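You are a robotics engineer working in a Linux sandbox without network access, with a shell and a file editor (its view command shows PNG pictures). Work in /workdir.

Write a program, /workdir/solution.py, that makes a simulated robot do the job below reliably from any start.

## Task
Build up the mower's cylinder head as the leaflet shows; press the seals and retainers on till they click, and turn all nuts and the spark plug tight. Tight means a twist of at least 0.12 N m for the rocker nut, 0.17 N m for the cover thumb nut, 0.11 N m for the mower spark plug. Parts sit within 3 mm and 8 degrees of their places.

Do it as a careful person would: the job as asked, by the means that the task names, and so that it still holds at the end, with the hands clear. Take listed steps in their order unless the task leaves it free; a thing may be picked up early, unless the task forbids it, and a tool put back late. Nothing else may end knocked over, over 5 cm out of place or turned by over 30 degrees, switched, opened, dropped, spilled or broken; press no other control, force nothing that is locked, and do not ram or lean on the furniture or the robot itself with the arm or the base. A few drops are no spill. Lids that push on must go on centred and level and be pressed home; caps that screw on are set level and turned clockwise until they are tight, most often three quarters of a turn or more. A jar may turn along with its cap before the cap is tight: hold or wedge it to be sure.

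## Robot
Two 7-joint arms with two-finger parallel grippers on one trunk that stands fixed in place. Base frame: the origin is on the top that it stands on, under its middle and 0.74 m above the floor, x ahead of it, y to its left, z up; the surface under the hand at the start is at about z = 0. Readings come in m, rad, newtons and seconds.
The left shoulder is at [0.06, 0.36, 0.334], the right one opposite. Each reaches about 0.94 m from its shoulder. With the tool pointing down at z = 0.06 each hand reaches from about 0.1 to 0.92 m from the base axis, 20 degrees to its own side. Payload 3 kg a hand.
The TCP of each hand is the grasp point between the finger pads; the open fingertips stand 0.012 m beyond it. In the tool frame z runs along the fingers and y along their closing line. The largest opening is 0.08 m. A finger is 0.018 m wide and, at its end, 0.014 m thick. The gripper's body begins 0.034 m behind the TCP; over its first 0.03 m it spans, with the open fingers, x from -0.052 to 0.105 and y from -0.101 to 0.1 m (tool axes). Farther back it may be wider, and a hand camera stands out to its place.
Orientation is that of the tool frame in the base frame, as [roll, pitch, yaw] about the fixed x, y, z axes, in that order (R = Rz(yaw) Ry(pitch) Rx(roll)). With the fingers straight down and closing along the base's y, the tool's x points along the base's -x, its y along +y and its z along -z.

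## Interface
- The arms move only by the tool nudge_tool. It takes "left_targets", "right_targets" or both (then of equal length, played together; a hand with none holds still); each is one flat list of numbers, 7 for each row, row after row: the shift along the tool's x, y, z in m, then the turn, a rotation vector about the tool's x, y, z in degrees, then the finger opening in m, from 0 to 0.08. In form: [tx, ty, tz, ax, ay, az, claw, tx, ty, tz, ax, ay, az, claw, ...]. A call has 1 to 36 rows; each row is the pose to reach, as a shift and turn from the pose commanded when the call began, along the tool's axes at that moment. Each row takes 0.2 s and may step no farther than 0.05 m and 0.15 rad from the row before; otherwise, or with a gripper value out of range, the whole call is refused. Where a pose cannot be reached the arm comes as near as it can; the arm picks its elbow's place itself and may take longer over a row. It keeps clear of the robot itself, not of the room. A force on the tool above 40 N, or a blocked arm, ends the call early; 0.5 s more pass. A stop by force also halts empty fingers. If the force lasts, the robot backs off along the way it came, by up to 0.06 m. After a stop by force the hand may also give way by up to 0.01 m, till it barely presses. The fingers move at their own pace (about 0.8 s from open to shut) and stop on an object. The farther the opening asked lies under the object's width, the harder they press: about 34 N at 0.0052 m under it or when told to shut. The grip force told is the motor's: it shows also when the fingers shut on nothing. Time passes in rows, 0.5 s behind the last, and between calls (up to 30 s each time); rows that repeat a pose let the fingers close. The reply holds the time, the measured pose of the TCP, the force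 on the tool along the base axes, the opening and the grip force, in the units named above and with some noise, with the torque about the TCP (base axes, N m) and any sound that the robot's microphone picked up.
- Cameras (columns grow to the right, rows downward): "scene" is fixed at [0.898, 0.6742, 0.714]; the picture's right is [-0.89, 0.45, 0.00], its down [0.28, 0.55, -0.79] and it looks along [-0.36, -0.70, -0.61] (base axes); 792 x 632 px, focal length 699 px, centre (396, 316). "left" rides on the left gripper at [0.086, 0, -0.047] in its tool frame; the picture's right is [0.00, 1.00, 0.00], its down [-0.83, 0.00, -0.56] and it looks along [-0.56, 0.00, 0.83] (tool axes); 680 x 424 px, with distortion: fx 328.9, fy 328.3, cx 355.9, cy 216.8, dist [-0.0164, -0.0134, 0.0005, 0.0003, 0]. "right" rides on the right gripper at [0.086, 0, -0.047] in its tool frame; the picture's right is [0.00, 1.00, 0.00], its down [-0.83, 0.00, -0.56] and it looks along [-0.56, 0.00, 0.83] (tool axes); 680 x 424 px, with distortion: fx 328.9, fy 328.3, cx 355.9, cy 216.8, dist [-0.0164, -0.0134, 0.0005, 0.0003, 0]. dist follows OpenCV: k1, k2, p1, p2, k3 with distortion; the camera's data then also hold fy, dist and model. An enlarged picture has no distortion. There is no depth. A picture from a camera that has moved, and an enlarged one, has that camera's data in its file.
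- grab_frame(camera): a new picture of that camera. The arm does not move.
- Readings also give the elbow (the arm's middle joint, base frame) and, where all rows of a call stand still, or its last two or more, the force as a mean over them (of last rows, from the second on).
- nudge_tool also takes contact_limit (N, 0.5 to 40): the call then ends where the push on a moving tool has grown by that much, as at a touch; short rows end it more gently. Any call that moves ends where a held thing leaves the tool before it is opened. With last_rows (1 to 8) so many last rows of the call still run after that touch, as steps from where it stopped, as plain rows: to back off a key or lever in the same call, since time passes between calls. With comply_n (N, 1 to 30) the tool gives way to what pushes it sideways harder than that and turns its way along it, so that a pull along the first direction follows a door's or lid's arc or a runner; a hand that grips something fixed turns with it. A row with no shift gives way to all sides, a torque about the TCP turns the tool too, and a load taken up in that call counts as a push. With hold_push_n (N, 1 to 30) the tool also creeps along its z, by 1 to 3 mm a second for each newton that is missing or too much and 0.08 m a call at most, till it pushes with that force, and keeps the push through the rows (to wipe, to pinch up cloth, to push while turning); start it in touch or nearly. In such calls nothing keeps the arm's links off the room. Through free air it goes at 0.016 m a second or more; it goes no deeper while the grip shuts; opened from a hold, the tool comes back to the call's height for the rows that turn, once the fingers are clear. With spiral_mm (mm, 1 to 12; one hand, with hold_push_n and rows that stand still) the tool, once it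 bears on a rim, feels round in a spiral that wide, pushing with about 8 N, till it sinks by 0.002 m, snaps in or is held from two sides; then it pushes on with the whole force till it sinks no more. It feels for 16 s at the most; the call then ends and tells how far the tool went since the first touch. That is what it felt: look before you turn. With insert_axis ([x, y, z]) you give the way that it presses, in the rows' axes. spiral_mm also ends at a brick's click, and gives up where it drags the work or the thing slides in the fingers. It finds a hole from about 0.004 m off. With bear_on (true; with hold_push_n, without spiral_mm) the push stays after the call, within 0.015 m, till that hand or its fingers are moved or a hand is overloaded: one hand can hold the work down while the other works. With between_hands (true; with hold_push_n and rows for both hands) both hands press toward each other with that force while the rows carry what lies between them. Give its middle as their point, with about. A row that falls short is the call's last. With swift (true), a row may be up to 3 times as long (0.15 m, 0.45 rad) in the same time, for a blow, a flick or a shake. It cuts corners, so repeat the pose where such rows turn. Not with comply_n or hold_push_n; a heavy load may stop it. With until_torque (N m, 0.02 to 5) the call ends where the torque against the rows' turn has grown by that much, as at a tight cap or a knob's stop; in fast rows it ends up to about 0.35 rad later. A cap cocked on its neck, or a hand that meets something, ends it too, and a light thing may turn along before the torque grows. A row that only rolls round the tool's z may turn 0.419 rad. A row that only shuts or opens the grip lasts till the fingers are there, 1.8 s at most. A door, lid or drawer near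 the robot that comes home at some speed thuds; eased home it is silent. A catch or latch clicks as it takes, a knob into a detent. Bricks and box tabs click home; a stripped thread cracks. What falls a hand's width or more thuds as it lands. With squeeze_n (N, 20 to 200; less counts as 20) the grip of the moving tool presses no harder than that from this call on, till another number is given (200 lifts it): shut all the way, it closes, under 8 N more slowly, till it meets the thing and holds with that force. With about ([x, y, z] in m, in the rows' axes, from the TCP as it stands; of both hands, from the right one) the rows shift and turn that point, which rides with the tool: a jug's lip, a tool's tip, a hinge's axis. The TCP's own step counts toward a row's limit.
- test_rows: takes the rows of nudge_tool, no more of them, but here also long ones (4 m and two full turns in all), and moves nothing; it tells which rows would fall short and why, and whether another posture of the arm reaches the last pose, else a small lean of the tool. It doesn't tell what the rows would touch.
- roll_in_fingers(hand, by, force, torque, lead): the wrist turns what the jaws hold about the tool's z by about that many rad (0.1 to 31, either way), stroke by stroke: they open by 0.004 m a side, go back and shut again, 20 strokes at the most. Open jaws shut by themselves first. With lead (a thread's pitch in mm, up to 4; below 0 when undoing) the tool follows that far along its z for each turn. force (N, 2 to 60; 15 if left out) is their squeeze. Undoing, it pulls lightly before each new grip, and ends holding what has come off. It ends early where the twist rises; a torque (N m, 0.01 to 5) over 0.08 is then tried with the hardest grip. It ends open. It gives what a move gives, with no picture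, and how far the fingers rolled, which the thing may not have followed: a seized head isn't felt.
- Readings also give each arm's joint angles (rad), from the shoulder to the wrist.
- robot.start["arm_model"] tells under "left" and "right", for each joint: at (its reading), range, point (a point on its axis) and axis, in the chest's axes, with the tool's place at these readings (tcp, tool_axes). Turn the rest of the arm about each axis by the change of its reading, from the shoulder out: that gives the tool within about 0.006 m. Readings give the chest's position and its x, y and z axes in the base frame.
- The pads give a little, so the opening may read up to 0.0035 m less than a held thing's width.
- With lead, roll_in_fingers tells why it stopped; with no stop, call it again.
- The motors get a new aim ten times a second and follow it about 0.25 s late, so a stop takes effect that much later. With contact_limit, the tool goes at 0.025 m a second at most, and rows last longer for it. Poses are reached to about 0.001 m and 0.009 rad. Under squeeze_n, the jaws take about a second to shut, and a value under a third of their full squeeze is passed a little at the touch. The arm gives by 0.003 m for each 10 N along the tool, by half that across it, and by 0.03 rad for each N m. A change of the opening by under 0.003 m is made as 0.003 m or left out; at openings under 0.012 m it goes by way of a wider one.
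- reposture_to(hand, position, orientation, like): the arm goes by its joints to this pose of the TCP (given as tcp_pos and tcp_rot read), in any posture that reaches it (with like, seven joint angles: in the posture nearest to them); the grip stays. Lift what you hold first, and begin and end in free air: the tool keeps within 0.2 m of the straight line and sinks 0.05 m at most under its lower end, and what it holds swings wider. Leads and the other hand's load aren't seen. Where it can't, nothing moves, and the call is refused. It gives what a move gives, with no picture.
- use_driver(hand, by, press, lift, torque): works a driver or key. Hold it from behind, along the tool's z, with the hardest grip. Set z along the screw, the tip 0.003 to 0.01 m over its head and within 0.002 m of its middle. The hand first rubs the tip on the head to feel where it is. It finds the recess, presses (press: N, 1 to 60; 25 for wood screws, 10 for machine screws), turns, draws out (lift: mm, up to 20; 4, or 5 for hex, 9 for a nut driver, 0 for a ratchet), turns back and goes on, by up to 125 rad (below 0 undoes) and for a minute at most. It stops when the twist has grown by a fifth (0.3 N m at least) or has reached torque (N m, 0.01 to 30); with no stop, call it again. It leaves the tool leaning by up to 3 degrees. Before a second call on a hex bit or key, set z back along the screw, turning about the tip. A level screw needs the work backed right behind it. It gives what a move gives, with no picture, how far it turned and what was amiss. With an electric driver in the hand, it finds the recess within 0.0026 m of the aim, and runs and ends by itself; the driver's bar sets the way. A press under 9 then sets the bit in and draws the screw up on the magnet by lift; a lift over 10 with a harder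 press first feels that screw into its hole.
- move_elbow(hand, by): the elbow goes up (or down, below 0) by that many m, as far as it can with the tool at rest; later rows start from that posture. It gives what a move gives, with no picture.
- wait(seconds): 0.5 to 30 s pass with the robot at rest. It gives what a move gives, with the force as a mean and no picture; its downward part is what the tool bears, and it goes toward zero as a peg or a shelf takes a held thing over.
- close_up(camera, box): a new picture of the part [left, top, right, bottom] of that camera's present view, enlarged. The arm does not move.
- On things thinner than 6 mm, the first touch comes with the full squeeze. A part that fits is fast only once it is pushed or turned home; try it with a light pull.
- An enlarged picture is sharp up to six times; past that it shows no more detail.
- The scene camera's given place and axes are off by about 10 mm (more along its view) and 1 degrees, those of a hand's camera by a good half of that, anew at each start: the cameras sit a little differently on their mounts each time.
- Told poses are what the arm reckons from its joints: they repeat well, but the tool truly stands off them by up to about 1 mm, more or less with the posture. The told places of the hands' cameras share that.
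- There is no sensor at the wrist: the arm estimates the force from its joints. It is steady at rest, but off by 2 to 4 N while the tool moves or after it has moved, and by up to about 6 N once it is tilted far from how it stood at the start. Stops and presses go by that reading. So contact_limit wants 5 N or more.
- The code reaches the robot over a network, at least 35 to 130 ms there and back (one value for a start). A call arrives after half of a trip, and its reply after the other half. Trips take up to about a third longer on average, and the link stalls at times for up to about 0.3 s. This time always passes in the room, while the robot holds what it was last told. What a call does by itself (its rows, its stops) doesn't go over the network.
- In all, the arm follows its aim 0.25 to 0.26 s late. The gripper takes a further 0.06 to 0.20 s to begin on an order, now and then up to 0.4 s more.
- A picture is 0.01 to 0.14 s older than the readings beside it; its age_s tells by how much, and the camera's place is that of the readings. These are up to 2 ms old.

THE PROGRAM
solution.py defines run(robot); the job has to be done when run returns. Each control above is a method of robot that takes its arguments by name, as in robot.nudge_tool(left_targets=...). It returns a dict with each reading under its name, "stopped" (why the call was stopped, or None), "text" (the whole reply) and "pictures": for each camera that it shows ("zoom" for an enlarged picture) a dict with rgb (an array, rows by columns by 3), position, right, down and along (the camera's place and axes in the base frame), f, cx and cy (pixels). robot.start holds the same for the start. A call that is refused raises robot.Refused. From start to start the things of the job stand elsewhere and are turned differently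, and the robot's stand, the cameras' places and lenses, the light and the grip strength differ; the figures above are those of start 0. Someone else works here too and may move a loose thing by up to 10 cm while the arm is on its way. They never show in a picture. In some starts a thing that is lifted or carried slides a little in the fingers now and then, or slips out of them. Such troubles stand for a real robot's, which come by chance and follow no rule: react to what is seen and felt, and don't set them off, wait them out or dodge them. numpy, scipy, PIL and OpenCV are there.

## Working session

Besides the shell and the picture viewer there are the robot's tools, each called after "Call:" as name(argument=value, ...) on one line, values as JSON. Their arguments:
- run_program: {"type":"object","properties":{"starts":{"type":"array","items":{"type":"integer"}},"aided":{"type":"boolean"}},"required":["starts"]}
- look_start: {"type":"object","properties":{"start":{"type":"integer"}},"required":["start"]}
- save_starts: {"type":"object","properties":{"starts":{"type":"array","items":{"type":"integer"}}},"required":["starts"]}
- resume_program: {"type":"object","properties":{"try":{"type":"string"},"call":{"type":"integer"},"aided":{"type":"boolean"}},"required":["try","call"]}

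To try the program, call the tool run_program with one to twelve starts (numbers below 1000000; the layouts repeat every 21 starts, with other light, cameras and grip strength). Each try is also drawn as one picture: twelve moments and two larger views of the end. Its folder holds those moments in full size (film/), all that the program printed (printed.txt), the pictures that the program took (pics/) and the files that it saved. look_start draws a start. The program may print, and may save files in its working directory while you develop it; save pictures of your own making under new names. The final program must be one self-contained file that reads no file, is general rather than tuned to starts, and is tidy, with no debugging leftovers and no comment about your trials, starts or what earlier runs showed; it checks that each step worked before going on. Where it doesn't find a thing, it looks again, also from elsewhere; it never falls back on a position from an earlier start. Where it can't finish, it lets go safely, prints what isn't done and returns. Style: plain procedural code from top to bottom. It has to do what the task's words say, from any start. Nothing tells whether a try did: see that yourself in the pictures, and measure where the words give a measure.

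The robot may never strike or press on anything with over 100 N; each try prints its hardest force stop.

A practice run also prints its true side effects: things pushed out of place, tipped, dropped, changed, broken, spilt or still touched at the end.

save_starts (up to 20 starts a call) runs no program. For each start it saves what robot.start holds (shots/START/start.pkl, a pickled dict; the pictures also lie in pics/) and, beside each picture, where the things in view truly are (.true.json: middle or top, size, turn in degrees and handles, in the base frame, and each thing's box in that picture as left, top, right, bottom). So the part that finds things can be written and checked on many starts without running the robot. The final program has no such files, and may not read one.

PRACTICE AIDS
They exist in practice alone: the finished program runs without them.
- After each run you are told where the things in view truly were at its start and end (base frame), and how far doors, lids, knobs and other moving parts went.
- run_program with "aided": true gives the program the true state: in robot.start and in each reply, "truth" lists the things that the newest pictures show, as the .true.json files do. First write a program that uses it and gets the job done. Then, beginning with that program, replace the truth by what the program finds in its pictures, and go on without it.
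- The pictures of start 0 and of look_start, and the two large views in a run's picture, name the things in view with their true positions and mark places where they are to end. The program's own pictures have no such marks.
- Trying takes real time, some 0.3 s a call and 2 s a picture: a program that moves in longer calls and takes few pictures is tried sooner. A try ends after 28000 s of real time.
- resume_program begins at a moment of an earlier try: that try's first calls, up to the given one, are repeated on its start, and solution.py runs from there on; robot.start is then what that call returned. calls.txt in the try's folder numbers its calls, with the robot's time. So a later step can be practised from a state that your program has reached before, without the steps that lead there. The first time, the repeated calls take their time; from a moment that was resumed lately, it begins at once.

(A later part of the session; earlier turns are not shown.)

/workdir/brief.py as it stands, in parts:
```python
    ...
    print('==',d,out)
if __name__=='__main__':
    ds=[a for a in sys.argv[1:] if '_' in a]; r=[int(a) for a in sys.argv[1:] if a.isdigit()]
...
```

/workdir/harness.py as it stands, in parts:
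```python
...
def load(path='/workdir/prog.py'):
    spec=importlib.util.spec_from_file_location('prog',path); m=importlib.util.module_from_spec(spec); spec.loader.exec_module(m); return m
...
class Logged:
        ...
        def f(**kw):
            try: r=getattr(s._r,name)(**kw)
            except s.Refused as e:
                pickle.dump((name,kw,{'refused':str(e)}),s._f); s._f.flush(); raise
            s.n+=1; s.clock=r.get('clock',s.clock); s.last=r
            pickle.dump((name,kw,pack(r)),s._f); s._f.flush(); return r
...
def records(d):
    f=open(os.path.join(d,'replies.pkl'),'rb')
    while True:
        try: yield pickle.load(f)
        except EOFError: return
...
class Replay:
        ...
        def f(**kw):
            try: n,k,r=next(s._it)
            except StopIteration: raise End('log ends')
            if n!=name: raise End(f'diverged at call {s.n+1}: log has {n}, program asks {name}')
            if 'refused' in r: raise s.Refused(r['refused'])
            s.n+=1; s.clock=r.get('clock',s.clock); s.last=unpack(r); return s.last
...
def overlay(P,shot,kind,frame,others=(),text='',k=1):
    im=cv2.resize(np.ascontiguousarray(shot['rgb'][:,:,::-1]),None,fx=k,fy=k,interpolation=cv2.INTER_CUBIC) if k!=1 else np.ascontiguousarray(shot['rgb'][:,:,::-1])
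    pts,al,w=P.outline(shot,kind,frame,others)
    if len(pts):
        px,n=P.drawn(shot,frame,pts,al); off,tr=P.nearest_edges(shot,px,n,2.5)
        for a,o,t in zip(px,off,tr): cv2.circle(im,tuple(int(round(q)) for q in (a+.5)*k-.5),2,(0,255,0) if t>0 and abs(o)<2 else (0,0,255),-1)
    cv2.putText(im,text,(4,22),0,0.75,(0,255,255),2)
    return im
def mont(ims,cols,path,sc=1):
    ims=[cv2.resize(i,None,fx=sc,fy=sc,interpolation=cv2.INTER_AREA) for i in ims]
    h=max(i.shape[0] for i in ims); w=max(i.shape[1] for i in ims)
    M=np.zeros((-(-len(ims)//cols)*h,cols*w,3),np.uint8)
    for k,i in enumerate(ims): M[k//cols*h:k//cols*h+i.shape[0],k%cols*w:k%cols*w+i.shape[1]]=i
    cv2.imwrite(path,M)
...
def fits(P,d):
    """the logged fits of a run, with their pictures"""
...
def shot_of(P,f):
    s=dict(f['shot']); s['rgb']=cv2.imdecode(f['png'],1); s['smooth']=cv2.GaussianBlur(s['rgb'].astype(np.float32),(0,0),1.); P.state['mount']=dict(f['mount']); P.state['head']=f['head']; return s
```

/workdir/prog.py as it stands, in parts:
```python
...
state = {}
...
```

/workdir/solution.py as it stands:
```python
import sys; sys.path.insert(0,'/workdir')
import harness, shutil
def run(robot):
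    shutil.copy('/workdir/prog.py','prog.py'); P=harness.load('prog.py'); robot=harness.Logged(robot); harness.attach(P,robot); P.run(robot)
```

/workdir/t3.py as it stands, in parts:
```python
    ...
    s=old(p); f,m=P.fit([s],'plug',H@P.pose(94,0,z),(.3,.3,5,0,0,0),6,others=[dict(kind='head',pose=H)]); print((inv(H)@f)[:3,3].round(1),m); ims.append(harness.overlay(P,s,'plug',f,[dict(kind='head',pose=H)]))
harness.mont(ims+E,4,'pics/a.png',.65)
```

```bash
cd /workdir; tail -3 runs/018_start0/printed.txt | cut -c1-900; grep -n "^\[" runs/017_start0/printed.txt | cut -c1-500; grep -l roll_in runs/*/solution.py; grep -h "roll" runs/01[1-4]_start0/printed.txt | cut -c1-700 | head
python3 - <<'E'
import harness
for d,ns in (('020_start2',(351,352)),('020_start5',(450,)),('020_start9',range(476,484))):
    n=0
    for name,kw,r in harness.records('runs/'+d):
        if name=='start' or 'refused' in r: continue
        n+=1
        if n in ns and name=='nudge_tool': h='right' if d[-1]=='9' else 'left'; print(d,n,name,r[h+'_tcp_pos'],r[h+'_tcp_rot'],r[h+'_joint angles'],r[h+'_gripper_width'],r['stopped'],[ (k,v) for k,v in r.items() if not k.startswith(('left','right')) and k not in('text','truth','pictures','clock','chest position','chest axes','stopped')])
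E
```

```text
0 0.32 [(False, 0.08), (False, 0.03), (True, 0.14)] [([0.415, -0.14, 0.109], 92.0, 0, [0.093, 0.125])]
roll 726.5 [ 414.9 -140.5  134.2] [3.137, -0.005, -1.995] F [-0.2, 0.4, 1.1] M [-0.09, -0.01, -0.02] w 0.0343 0.1 {'stops so far': '1, the hardest at 40 N', 'fingers rolled': 0.995, 'strokes': 2}
[([0.415, -0.14, 0.109], 91.0, 0, [0.093, 0.125])]
24:[0.02, 0.09, 0.02, 0.08, 0.04, -0.08, -0.01, 0.21, 0.12, 0.09, 0.03, 0.0, -0.06, -0.01, 0.06, 0.1, 0.02, 0.14, 0.1, 0.0, -0.02, 0.12, 0.09, 0.16] [0.0213, 0.0213, 0.0213, 0.0213, 0.0213, 0.0213, 0.0213, 0.0213, 0.0213, 0.0213, 0.0213, 0.0213, 0.0213, 0.0213, 0.0213, 0.0213, 0.0213, 0.0213, 0.0213, 0.0213, 0.0213, 0.0213, 0.0213, 0.0213] [([0.415, -0.14, 0.109], 92.0, 0, [0.093, 0.125])]
25:[0.06, 0.13, 0.1, 0.01, -0.1, -0.14, -0.05, -0.1, -0.14, -0.06, -0.09, -0.01]
runs/011_start0/solution.py
runs/018_start0/solution.py
roll 388.2 [415.  -86.1 159.6] [-3.126, 0.004, 0.012] F [-1.6, -0.3, 0.5] M [0.14, -0.18, 0.08] w 0.0276 0.1 {'stops so far': '2, the hardest at 40 N', 'fingers rolled': 12.566, 'strokes': 5}
fingers rolled: 12.566
roll 437.7 [414.7 -86.7 158.2] [-3.119, 0.002, 0.012] F [-1.6, 0.1, -0.3] M [0.06, -0.13, 0.18] w 0.0276 0.0 {'stops so far': '2, the hardest at 40 N', 'fingers rolled': 12.566, 'strokes': 6}
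roll 487.3 [414.8 -86.3 157. ] [-3.11, 0.011, 0.011] F [-2.5, 0.3, -2.6] M [0.17, -0.39, 0.1] w 0.0269 0.1 {'stops so far': '2, the hardest at 40 N', 'fingers rolled': 12.566, 'strokes': 6}
roll 541.4 [414.2 -86.6 161. ] [-3.098, 0.01, 0.01] F [-0.7, -0.3, -0.3] M [0.26, -0.15, 0.11] w 0.028 0.0 {'stops so far': '2, the hardest at 40 N', 'fingers rolled': 12.566, 'strokes': 6}
roll 596.0 [415.3 -87.1 163.8] [-3.094, 0.014, 0.011] F [-2.2, -1.8, -0.2] M [0.42, -0.37, 0.14] w 0.0276 0.1 {'stops so far': '2, the hardest at 40 N', 'fingers rolled': 12.566, 'strokes': 6}
020_start2 352 nudge_tool [0.2701, 0.2872, 0.2148] [3.119, -0.136, 2.281] [-1.899, 1.375, 2.14, 3.033, -0.969, 1.571, 0.288] 0.0181 None []
020_start5 450 nudge_tool [0.2995, 0.3256, 0.2092] [3.121, -0.045, 2.323] [-0.749, -1.527, 1.157, 3.033, 1.107, 1.555, -1.466] 0.0179 None [('stops so far', '5, the hardest at 44 N')]
020_start9 476 nudge_tool [0.3317, -0.2677, 0.0793] [3.138, 0.003, -1.262] [1.319, -0.112, -1.18, 3.032, -0.576, 0.185, -1.169] 0.0243 None []
020_start9 478 nudge_tool [0.3318, -0.2677, 0.0724] [3.138, 0.003, -1.264] [1.587, -0.073, -1.426, 3.032, -0.515, 0.143, -1.208] 0.0243 None []
020_start9 479 nudge_tool [0.3318, -0.2678, 0.0724] [3.138, 0.004, -1.262] [1.587, -0.073, -1.426, 3.032, -0.515, 0.141, -1.208] 0.0243 None []
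020_start9 480 nudge_tool [0.3318, -0.2678, 0.0724] [3.138, 0.004, -1.262] [1.587, -0.073, -1.426, 3.032, -0.515, 0.141, -1.208] 0.0243 None []
020_start9 481 nudge_tool [0.3318, -0.2678, 0.0724] [3.138, 0.004, -1.262] [1.587, -0.073, -1.426, 3.032, -0.515, 0.141, -1.208] 0.0243 None []
020_start9 482 nudge_tool [0.3318, -0.2678, 0.0724] [3.138, 0.004, -1.262] [1.587, -0.073, -1.426, 3.032, -0.515, 0.141, -1.208] 0.0243 None []
020_start9 483 nudge_tool [0.3318, -0.2678, 0.0723] [3.138, 0.004, -1.262] [1.588, -0.073, -1.428, 3.032, -0.513, 0.141, -1.208] 0.0 None []
```

```bash
cd /workdir; grep -h " shut " runs/020_start*/log.txt | awk '{print $(NF-3)}' | tr '\n' ' '; cat > showfit.py <<'E'
import harness,sys,numpy as np,cv2
P=harness.load(); P.state.update(mount={},head={})
def show(F,path='pics/a.png',cols=4,sc=.7):
    ims=[harness.overlay(P,harness.shot_of(P,f),f['kind'],f['frame'],f['others'],f"{f['dir'][-3:]} {f['shot']['call']} {f['tag']} {f['kind']} {f['match']:.2f}") for f in F]; harness.mont(ims,cols,path,sc)
if __name__=='__main__':
    F=[]
    for a in sys.argv[1:]:
        d,sel=a.split(':'); sel=sel.split(',')
        F+=[f for f in harness.fits(P,'runs/'+d) if f['kind'].replace(' ','') in sel or str(f['shot']['call']) in sel]
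    show(F[:20])
E
python3 showfit.py 020_start1:plug 020_start9:plug 020_start1:gasket
```

```text
36.30 35.90 36.00 36.00 36.00 35.60 36.10 36.10 35.60 35.80 35.90 36.00 36.10 35.80 36.30 35.60 36.60 35.80 38.80 39.00 39.20 39.60 39.20 38.80 38.70 38.60 39.20 39.20 31.80 32.20 31.60 32.20 32.20 32.30 32.10 31.90 44.50 45.10 45.00 45.60 45.20 45.10 45.20 44.90 45.40 45.00 45.20 45.20 44.50 32.20 30.20 32.90 45.30 44.70 45.50 44.80 
```

View /workdir/pics/a.png

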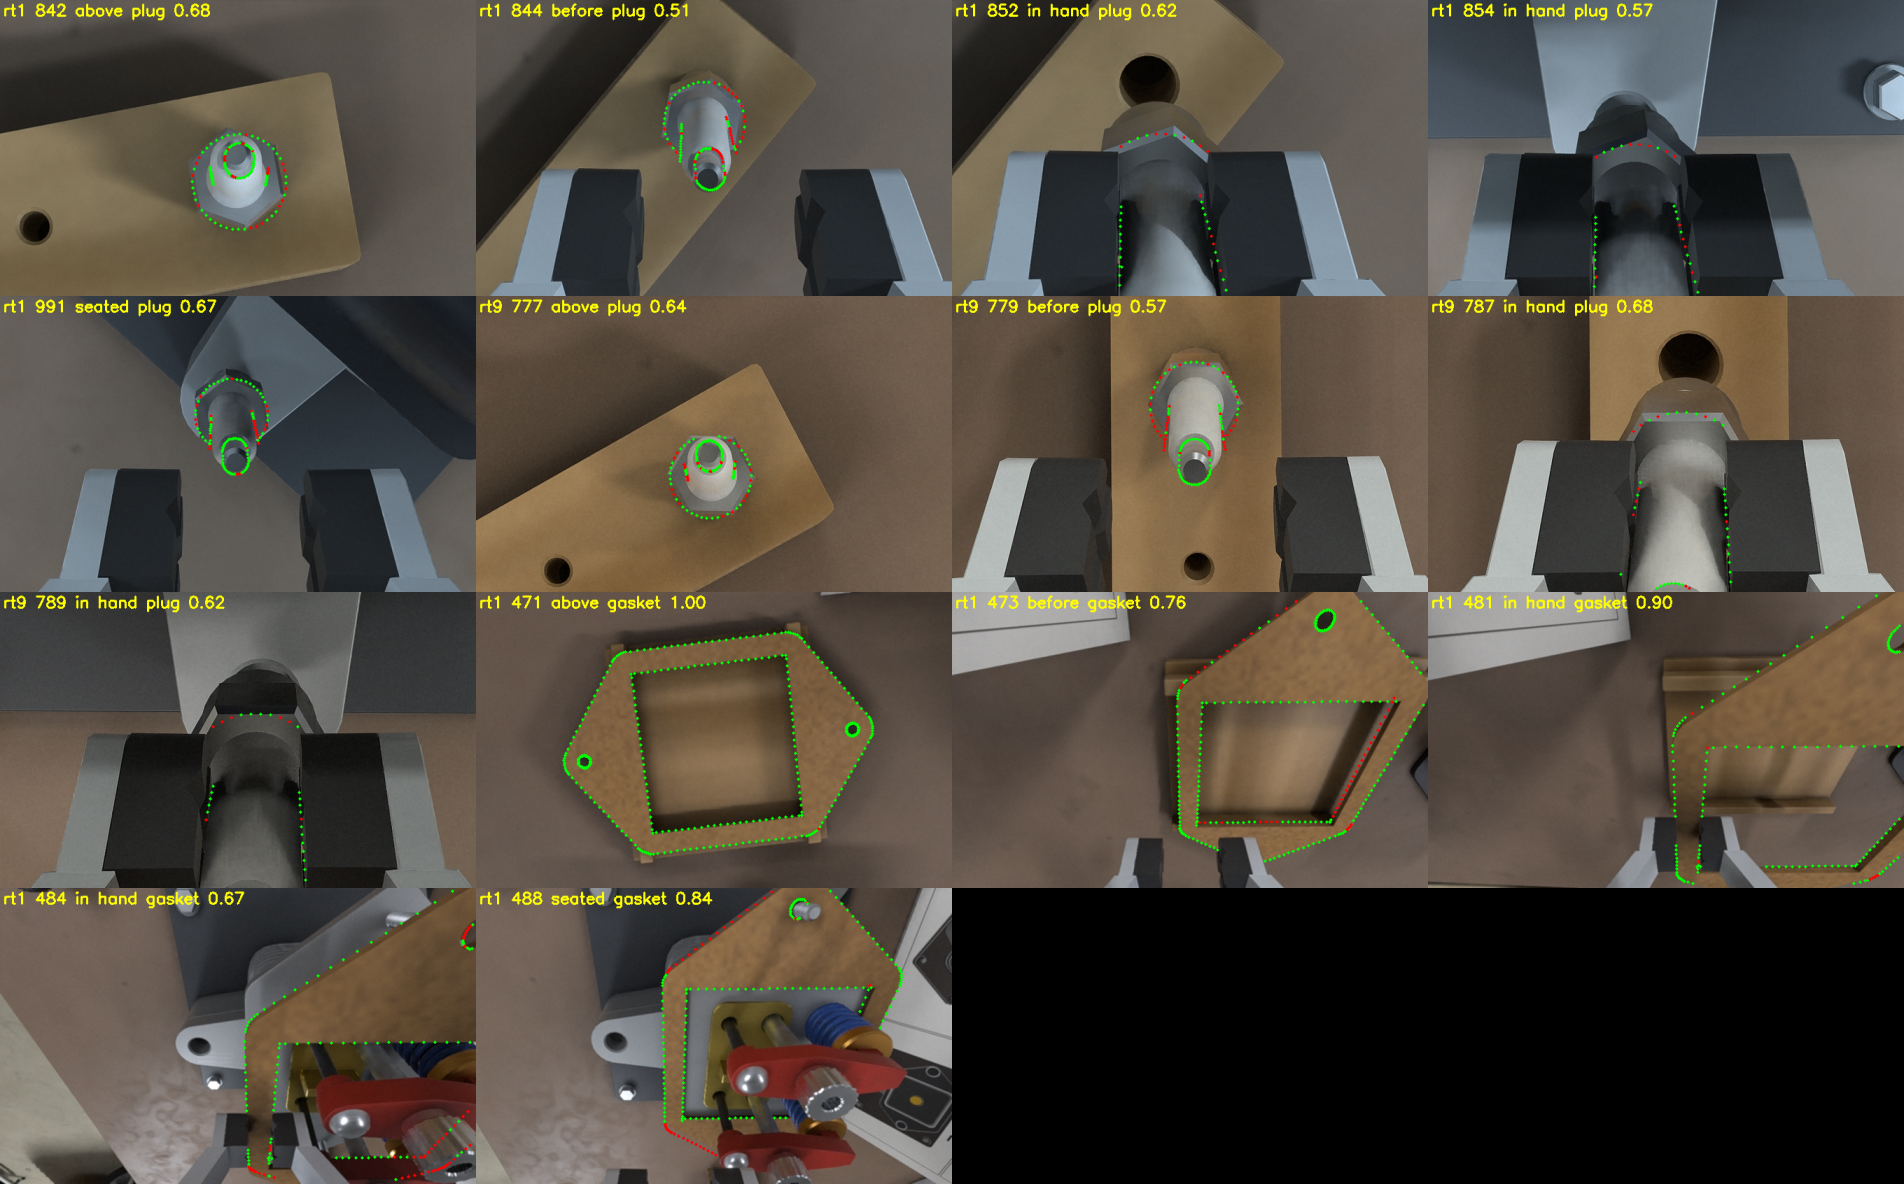

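```bash
cd /workdir; python3 - <<'E'
import harness,numpy as np
n=0
for name,kw,r in harness.records('runs/020_start2'):
    if name=='start' or 'refused' in r: continue
    n+=1
    if n in (222,223,224,226,245,246,247,249) and name=='nudge_tool':
        R=np.reshape(kw['left_targets'],(-1,7)); print(n,r['clock'],r['left_tcp_pos'],r['left_gripper_width'],len(R),(R[:7,:3]*1000).round().tolist() if len(R)>3 else '',r['stopped'] and r['stopped'][:60])
E
python3 showfit.py 020_start2:spring 020_start1:121,123,131,141
```

```text
222 372.2 [0.5353, 0.274, 0.0173] 0.0359 2  None
223 373.4 [0.536, 0.2747, 0.0174] 0.0238 1  None
224 374.5 [0.5351, 0.275, 0.0617] 0.0238 3  None
226 376.2 [0.5014, 0.2183, 0.1878] 0.0 14 [[-0.0, 0.0, -42.0], [-0.0, 0.0, -84.0], [-0.0, 0.0, -126.0], [-15.0, -26.0, -126.0], [-30.0, -53.0, -126.0], [-45.0, -80.0, -126.0], [-60.0, -106.0, -126.0]] stopped in row 6 (left hand): the held thing left the tool; 
245 415.5 [0.4964, 0.1558, 0.0173] 0.037 2  None
246 416.6 [0.4965, 0.1557, 0.0172] 0.023 1  None
247 417.8 [0.496, 0.1552, 0.0622] 0.023 3  None
249 419.6 [0.5047, 0.1927, 0.1226] 0.0 9 [[-11.0, -0.0, -41.0], [-21.0, -0.0, -81.0], [-32.0, -1.0, -122.0], [4.0, 9.0, -131.0], [14.0, 9.0, -92.0], [24.0, 9.0, -54.0], [34.0, 9.0, -15.0]] stopped in row 6 (left hand): the held thing left the tool; 
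```

View /workdir/pics/a.png

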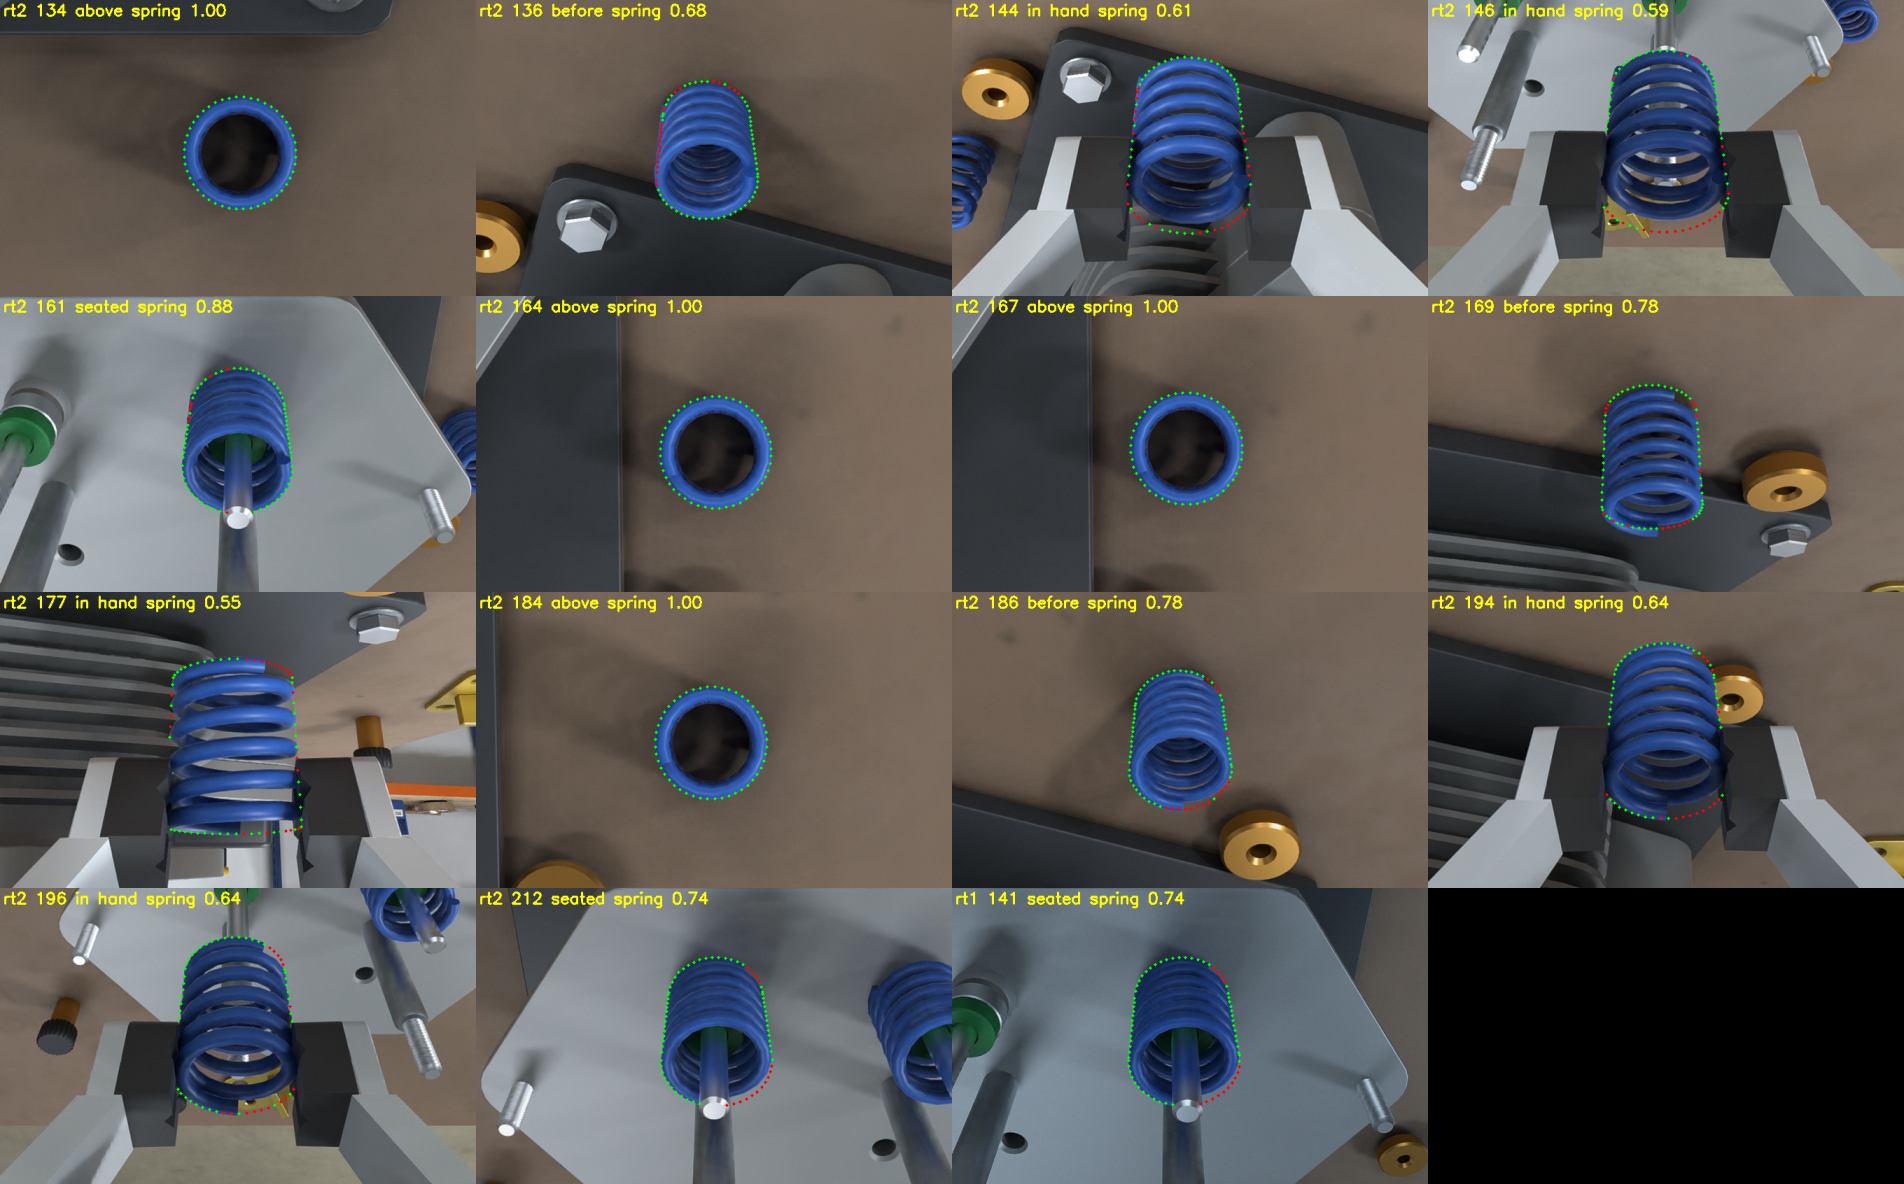

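```bash
cd /workdir; python3 - <<'E'
import harness,numpy as np,pickle,collections
from numpy.linalg import inv
P=harness.load(); np.set_printoptions(precision=1,suppress=True,linewidth=200)
R=collections.defaultdict(list)
for d in ('1','2','5','9'):
    F=[];g=open(f'runs/020_start{d}/fits.pkl','rb')
    while True:
        try: F.append(pickle.load(g))
        except EOFError: break
    for a,b in zip(F,F[1:]):
        if a['tag']==b['tag']=='in hand':
            T=[inv(a['shot']['tool'])@a['guess'],inv(a['shot']['tool'])@a['frame'],inv(b['shot']['tool'])@b['frame']]
            R[a['kind']].append(d+' '+' '.join(str(t[:3,3])+str(np.degrees(np.arcsin(t[:2,2]))) for t in T))
for k in R:
    print(k); [print('  ',r) for r in R[k][:5]]
E
python3 showfit.py 020_start1:pushrod 020_start9:pushrod
```

```text
seal
   1 [ 0.1  0.  16.5][-0.3 -0.1] [ 0.1  0.1 16.2][ 0.2 -0.3] [ 0.1  0.  16.2][ 0.2 -0.3]
   1 [-0.6  0.  15.8][-0.1 -0.1] [-0.8  0.1 15.1][ 0.6 -0.2] [-0.7  0.1 15.1][ 0.3 -0.3]
   2 [-0.2 -0.  15.6][-0.1 -0.4] [-0.3 -0.1 15.2][ 0.1 -0.3] [-0.3 -0.1 15.2][ 0.1 -0.1]
   2 [-0.   0.  15.8][ 0.1 -0.1] [-0.1 -0.1 15.8][ 0.5 -0.2] [-0.  -0.1 15.7][ 0.6 -0.2]
   5 [-0.   0.  16.2][-0.   0.1] [-0.   0.  15.9][1.  0.1] [ 0.   0.  15.9][1.  0.2]
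spring
   1 [ 0.1  0.  30.1][-0.3 -0. ] [-0.7  0.2 29.9][1.2 0. ] [-1.   0.1 29.9][1.9 0.1]
   1 [-0.3 -0.  30.1][0.1 0. ] [-1.   0.1 29.9][ 1.2 -0. ] [-1.1 -0.  29.9][ 1.7 -0. ]
   2 [-0.2 -0.  29.9][ 0.2 -0.1] [-1.7  0.1 28.4][ 2.  -0.3] [-1.2 -0.  27.7][ 1.1 -0.5]
   2 [-0.1  0.  29.1][-0.1 -0.4] [-0.4  0.  28.7][ 0.7 -0.2] [-0.7 -0.1 29. ][ 1.5 -0.1]
   5 [ 0.3 -0.  30. ][0.2 0. ] [ 0.2  0.  29.9][0.6 0.1] [ 0.2  0.  29.9][1.1 0.3]
retainer
   1 [ 0.   0.  15.9][0.2 0.1] [-0.6  0.1 16.2][ 1.5 -0.1] [-0.9  0.  16.4][ 1.6 -0.2]
   1 [-0.3 -0.  16.7][-0.5 -0.1] [-1.   0.1 16.5][ 0.8 -0.3] [-1.4  0.1 16.7][ 0.9 -0.4]
   2 [ 0.6  0.  16.3][0.1 0. ] [-0.2 -0.2 16.2][0.5 0.1] [-0.5 -0.2 16.4][0.9 0.1]
   2 [ 0.3  0.  16.3][-0.2 -0.4] [-0.3 -0.2 16. ][ 0.3 -0. ] [-0.6 -0.2 16.1][0.5 0.3]
   5 [ 0.1  0.  16.1][ 0.3 -0. ] [-0.2 -0.  16.1][1.9 0.2] [-0.3  0.  16.1][1.9 0.3]
plate
   1 [ 3.8 -0.  24.8][ 0.4 -0.1] [ 3.6  0.2 25. ][ 0.3 -0.2] [ 3.3  0.  25.2][ 0.5 -0.2]
   2 [-3.7  0.  24.7][-0.   0.2] [-4.3 -0.2 24.9][-0.2  0.2] [-4.2 -0.3 24.8][-0.1  0. ]
   5 [ 3.6  0.  24.5][ 0.3 -0.1] [ 4.1  0.2 24.9][ 0.3 -0.2] [ 4.1  0.1 24.9][ 0.4 -0.2]
   9 [-4.5 -0.  25.4][ 0.  -0.1] [-4.3 -0.  25.7][-0.2 -0.1] [-4.3 -0.1 25.7][-0.2 -0.1]
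pushrod
   1 [ 0.  -0.  90.2][ 0.1 -0.2] [-1.6  0.8 89.3][ 1.2 -0.3] [ 0.2  0.4 89.3][ 0.  -0.1]
   1 [ 1.  -0.  90.1][-0.4 -0.1] [-0.3  0.1 89.1][ 0.5 -0. ] [ 1.8 -0.1 89.1][-0.8  0.1]
   9 [-0.7  0.  90.1][ 0.4 -0.1] [-2.5  0.4 89.4][ 1.6 -0.4] [-2.6  0.3 89.1][ 1.6 -0.4]
   9 [-0.1  0.  90.3][ 0.  -0.1] [-1.8 -0.2 89.3][1.1 0.1] [-1.4 -0.2 89.2][ 0.9 -0.1]
rocker
   1 [-0.2  0.  16.5][-0.   0.2] [-0.6  0.  16.6][-0.5  0.1] [-0.8  0.  16.7][-0.3  0. ]
   1 [ 0.2  0.  17.3][-0.  -0.1] [-0.1  0.1 16.8][-0.6 -0.2] [-0.2  0.  17. ][-0.6 -0.2]
   9 [ 0.1  0.  16.7][ 0.1 -0.5] [ 0.1 -0.  16.7][-0.2 -0.4] [ 0.1 -0.  16.6][-0.2 -0.3]
   9 [ 0.4  0.  16.9][ 0. -0.] [ 0.2  0.  16.8][-0.5 -0.1] [ 0.1 -0.1 16.8][-0.4 -0.1]
rocker nut
   1 [-0.2  0.  17.1][0.1 0.1] [-0.5 -0.  17.1][1.  0.1] [-0.5 -0.1 17.1][0.9 0.1]
   1 [ 0.1  0.  17.6][-0.1 -0.1] [-0.1  0.1 17.3][ 0.8 -0.1] [-0.   0.1 17.3][ 0.7 -0.2]
   9 [-0.2 -0.  17.7][-0.4  0.3] [-0.3 -0.1 17.5][0.5 0.4] [-0.3 -0.1 17.4][0.4 0.3]
   9 [-0.1  0.  17.6][-0.1  0.1] [-0.2 -0.  17.1][1.  0.1] [-0.1  0.  17. ][0.7 0. ]
gasket
   1 [ 0.6 54.  12.9][-0.  -0.1] [ 1.3 54.1 13.5][-0.1 -0.2] [ 1.4 53.9 14.9][-1.7  0.1]
cover
   1 [-0.2  0.  92.7][-0.1  0. ] [-0.7 -0.6 92.4][0.1 0.3] [-0.7 -0.7 92.4][-0.   0.3]
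   9 [-0.   0.  92.8][-0.2  0.3] [ 0.6 -0.9 93.2][-0.6  0.5] [ 0.4 -0.8 93.1][-0.4  0.4]
thumb nut
   1 [-0.4  0.  34.9][ 0. -0.] [-0.5 -0.1 34.9][ 1.  -0.3] [-0.  -0.1 34.7][ 1.  -0.3]
   1 [-0.1  0.  33.9][-0.  0.] [-0.   0.3 33.4][ 1.1 -0.4] [ 0.3  0.3 33.2][ 1.4 -0.4]
   9 [ 0.4  0.  34.6][-0.2  0. ] [ 0.6 -0.3 34.9][0.5 0.1] [ 0.8 -0.3 34.7][0.8 0.2]
   9 [ 0.1  0.  33.8][ 0.2 -0.2] [ 1.   0.4 33.2][ 0.7 -0.6] [ 1.3  0.4 32.8][ 1.3 -0.7]
plug
   1 [-27.9   0.   38.5][35.2  0.4] [-28.6  -0.2  36.6][35.8  0.8] [-28.8  -0.2  35.2][36.   0.7]
   9 [-27.5   0.   39.5][35.3 -0.2] [-29.2   0.2  37.1][37.2 -0.4] [-29.7   0.2  35.8][37.5 -0.5]
```

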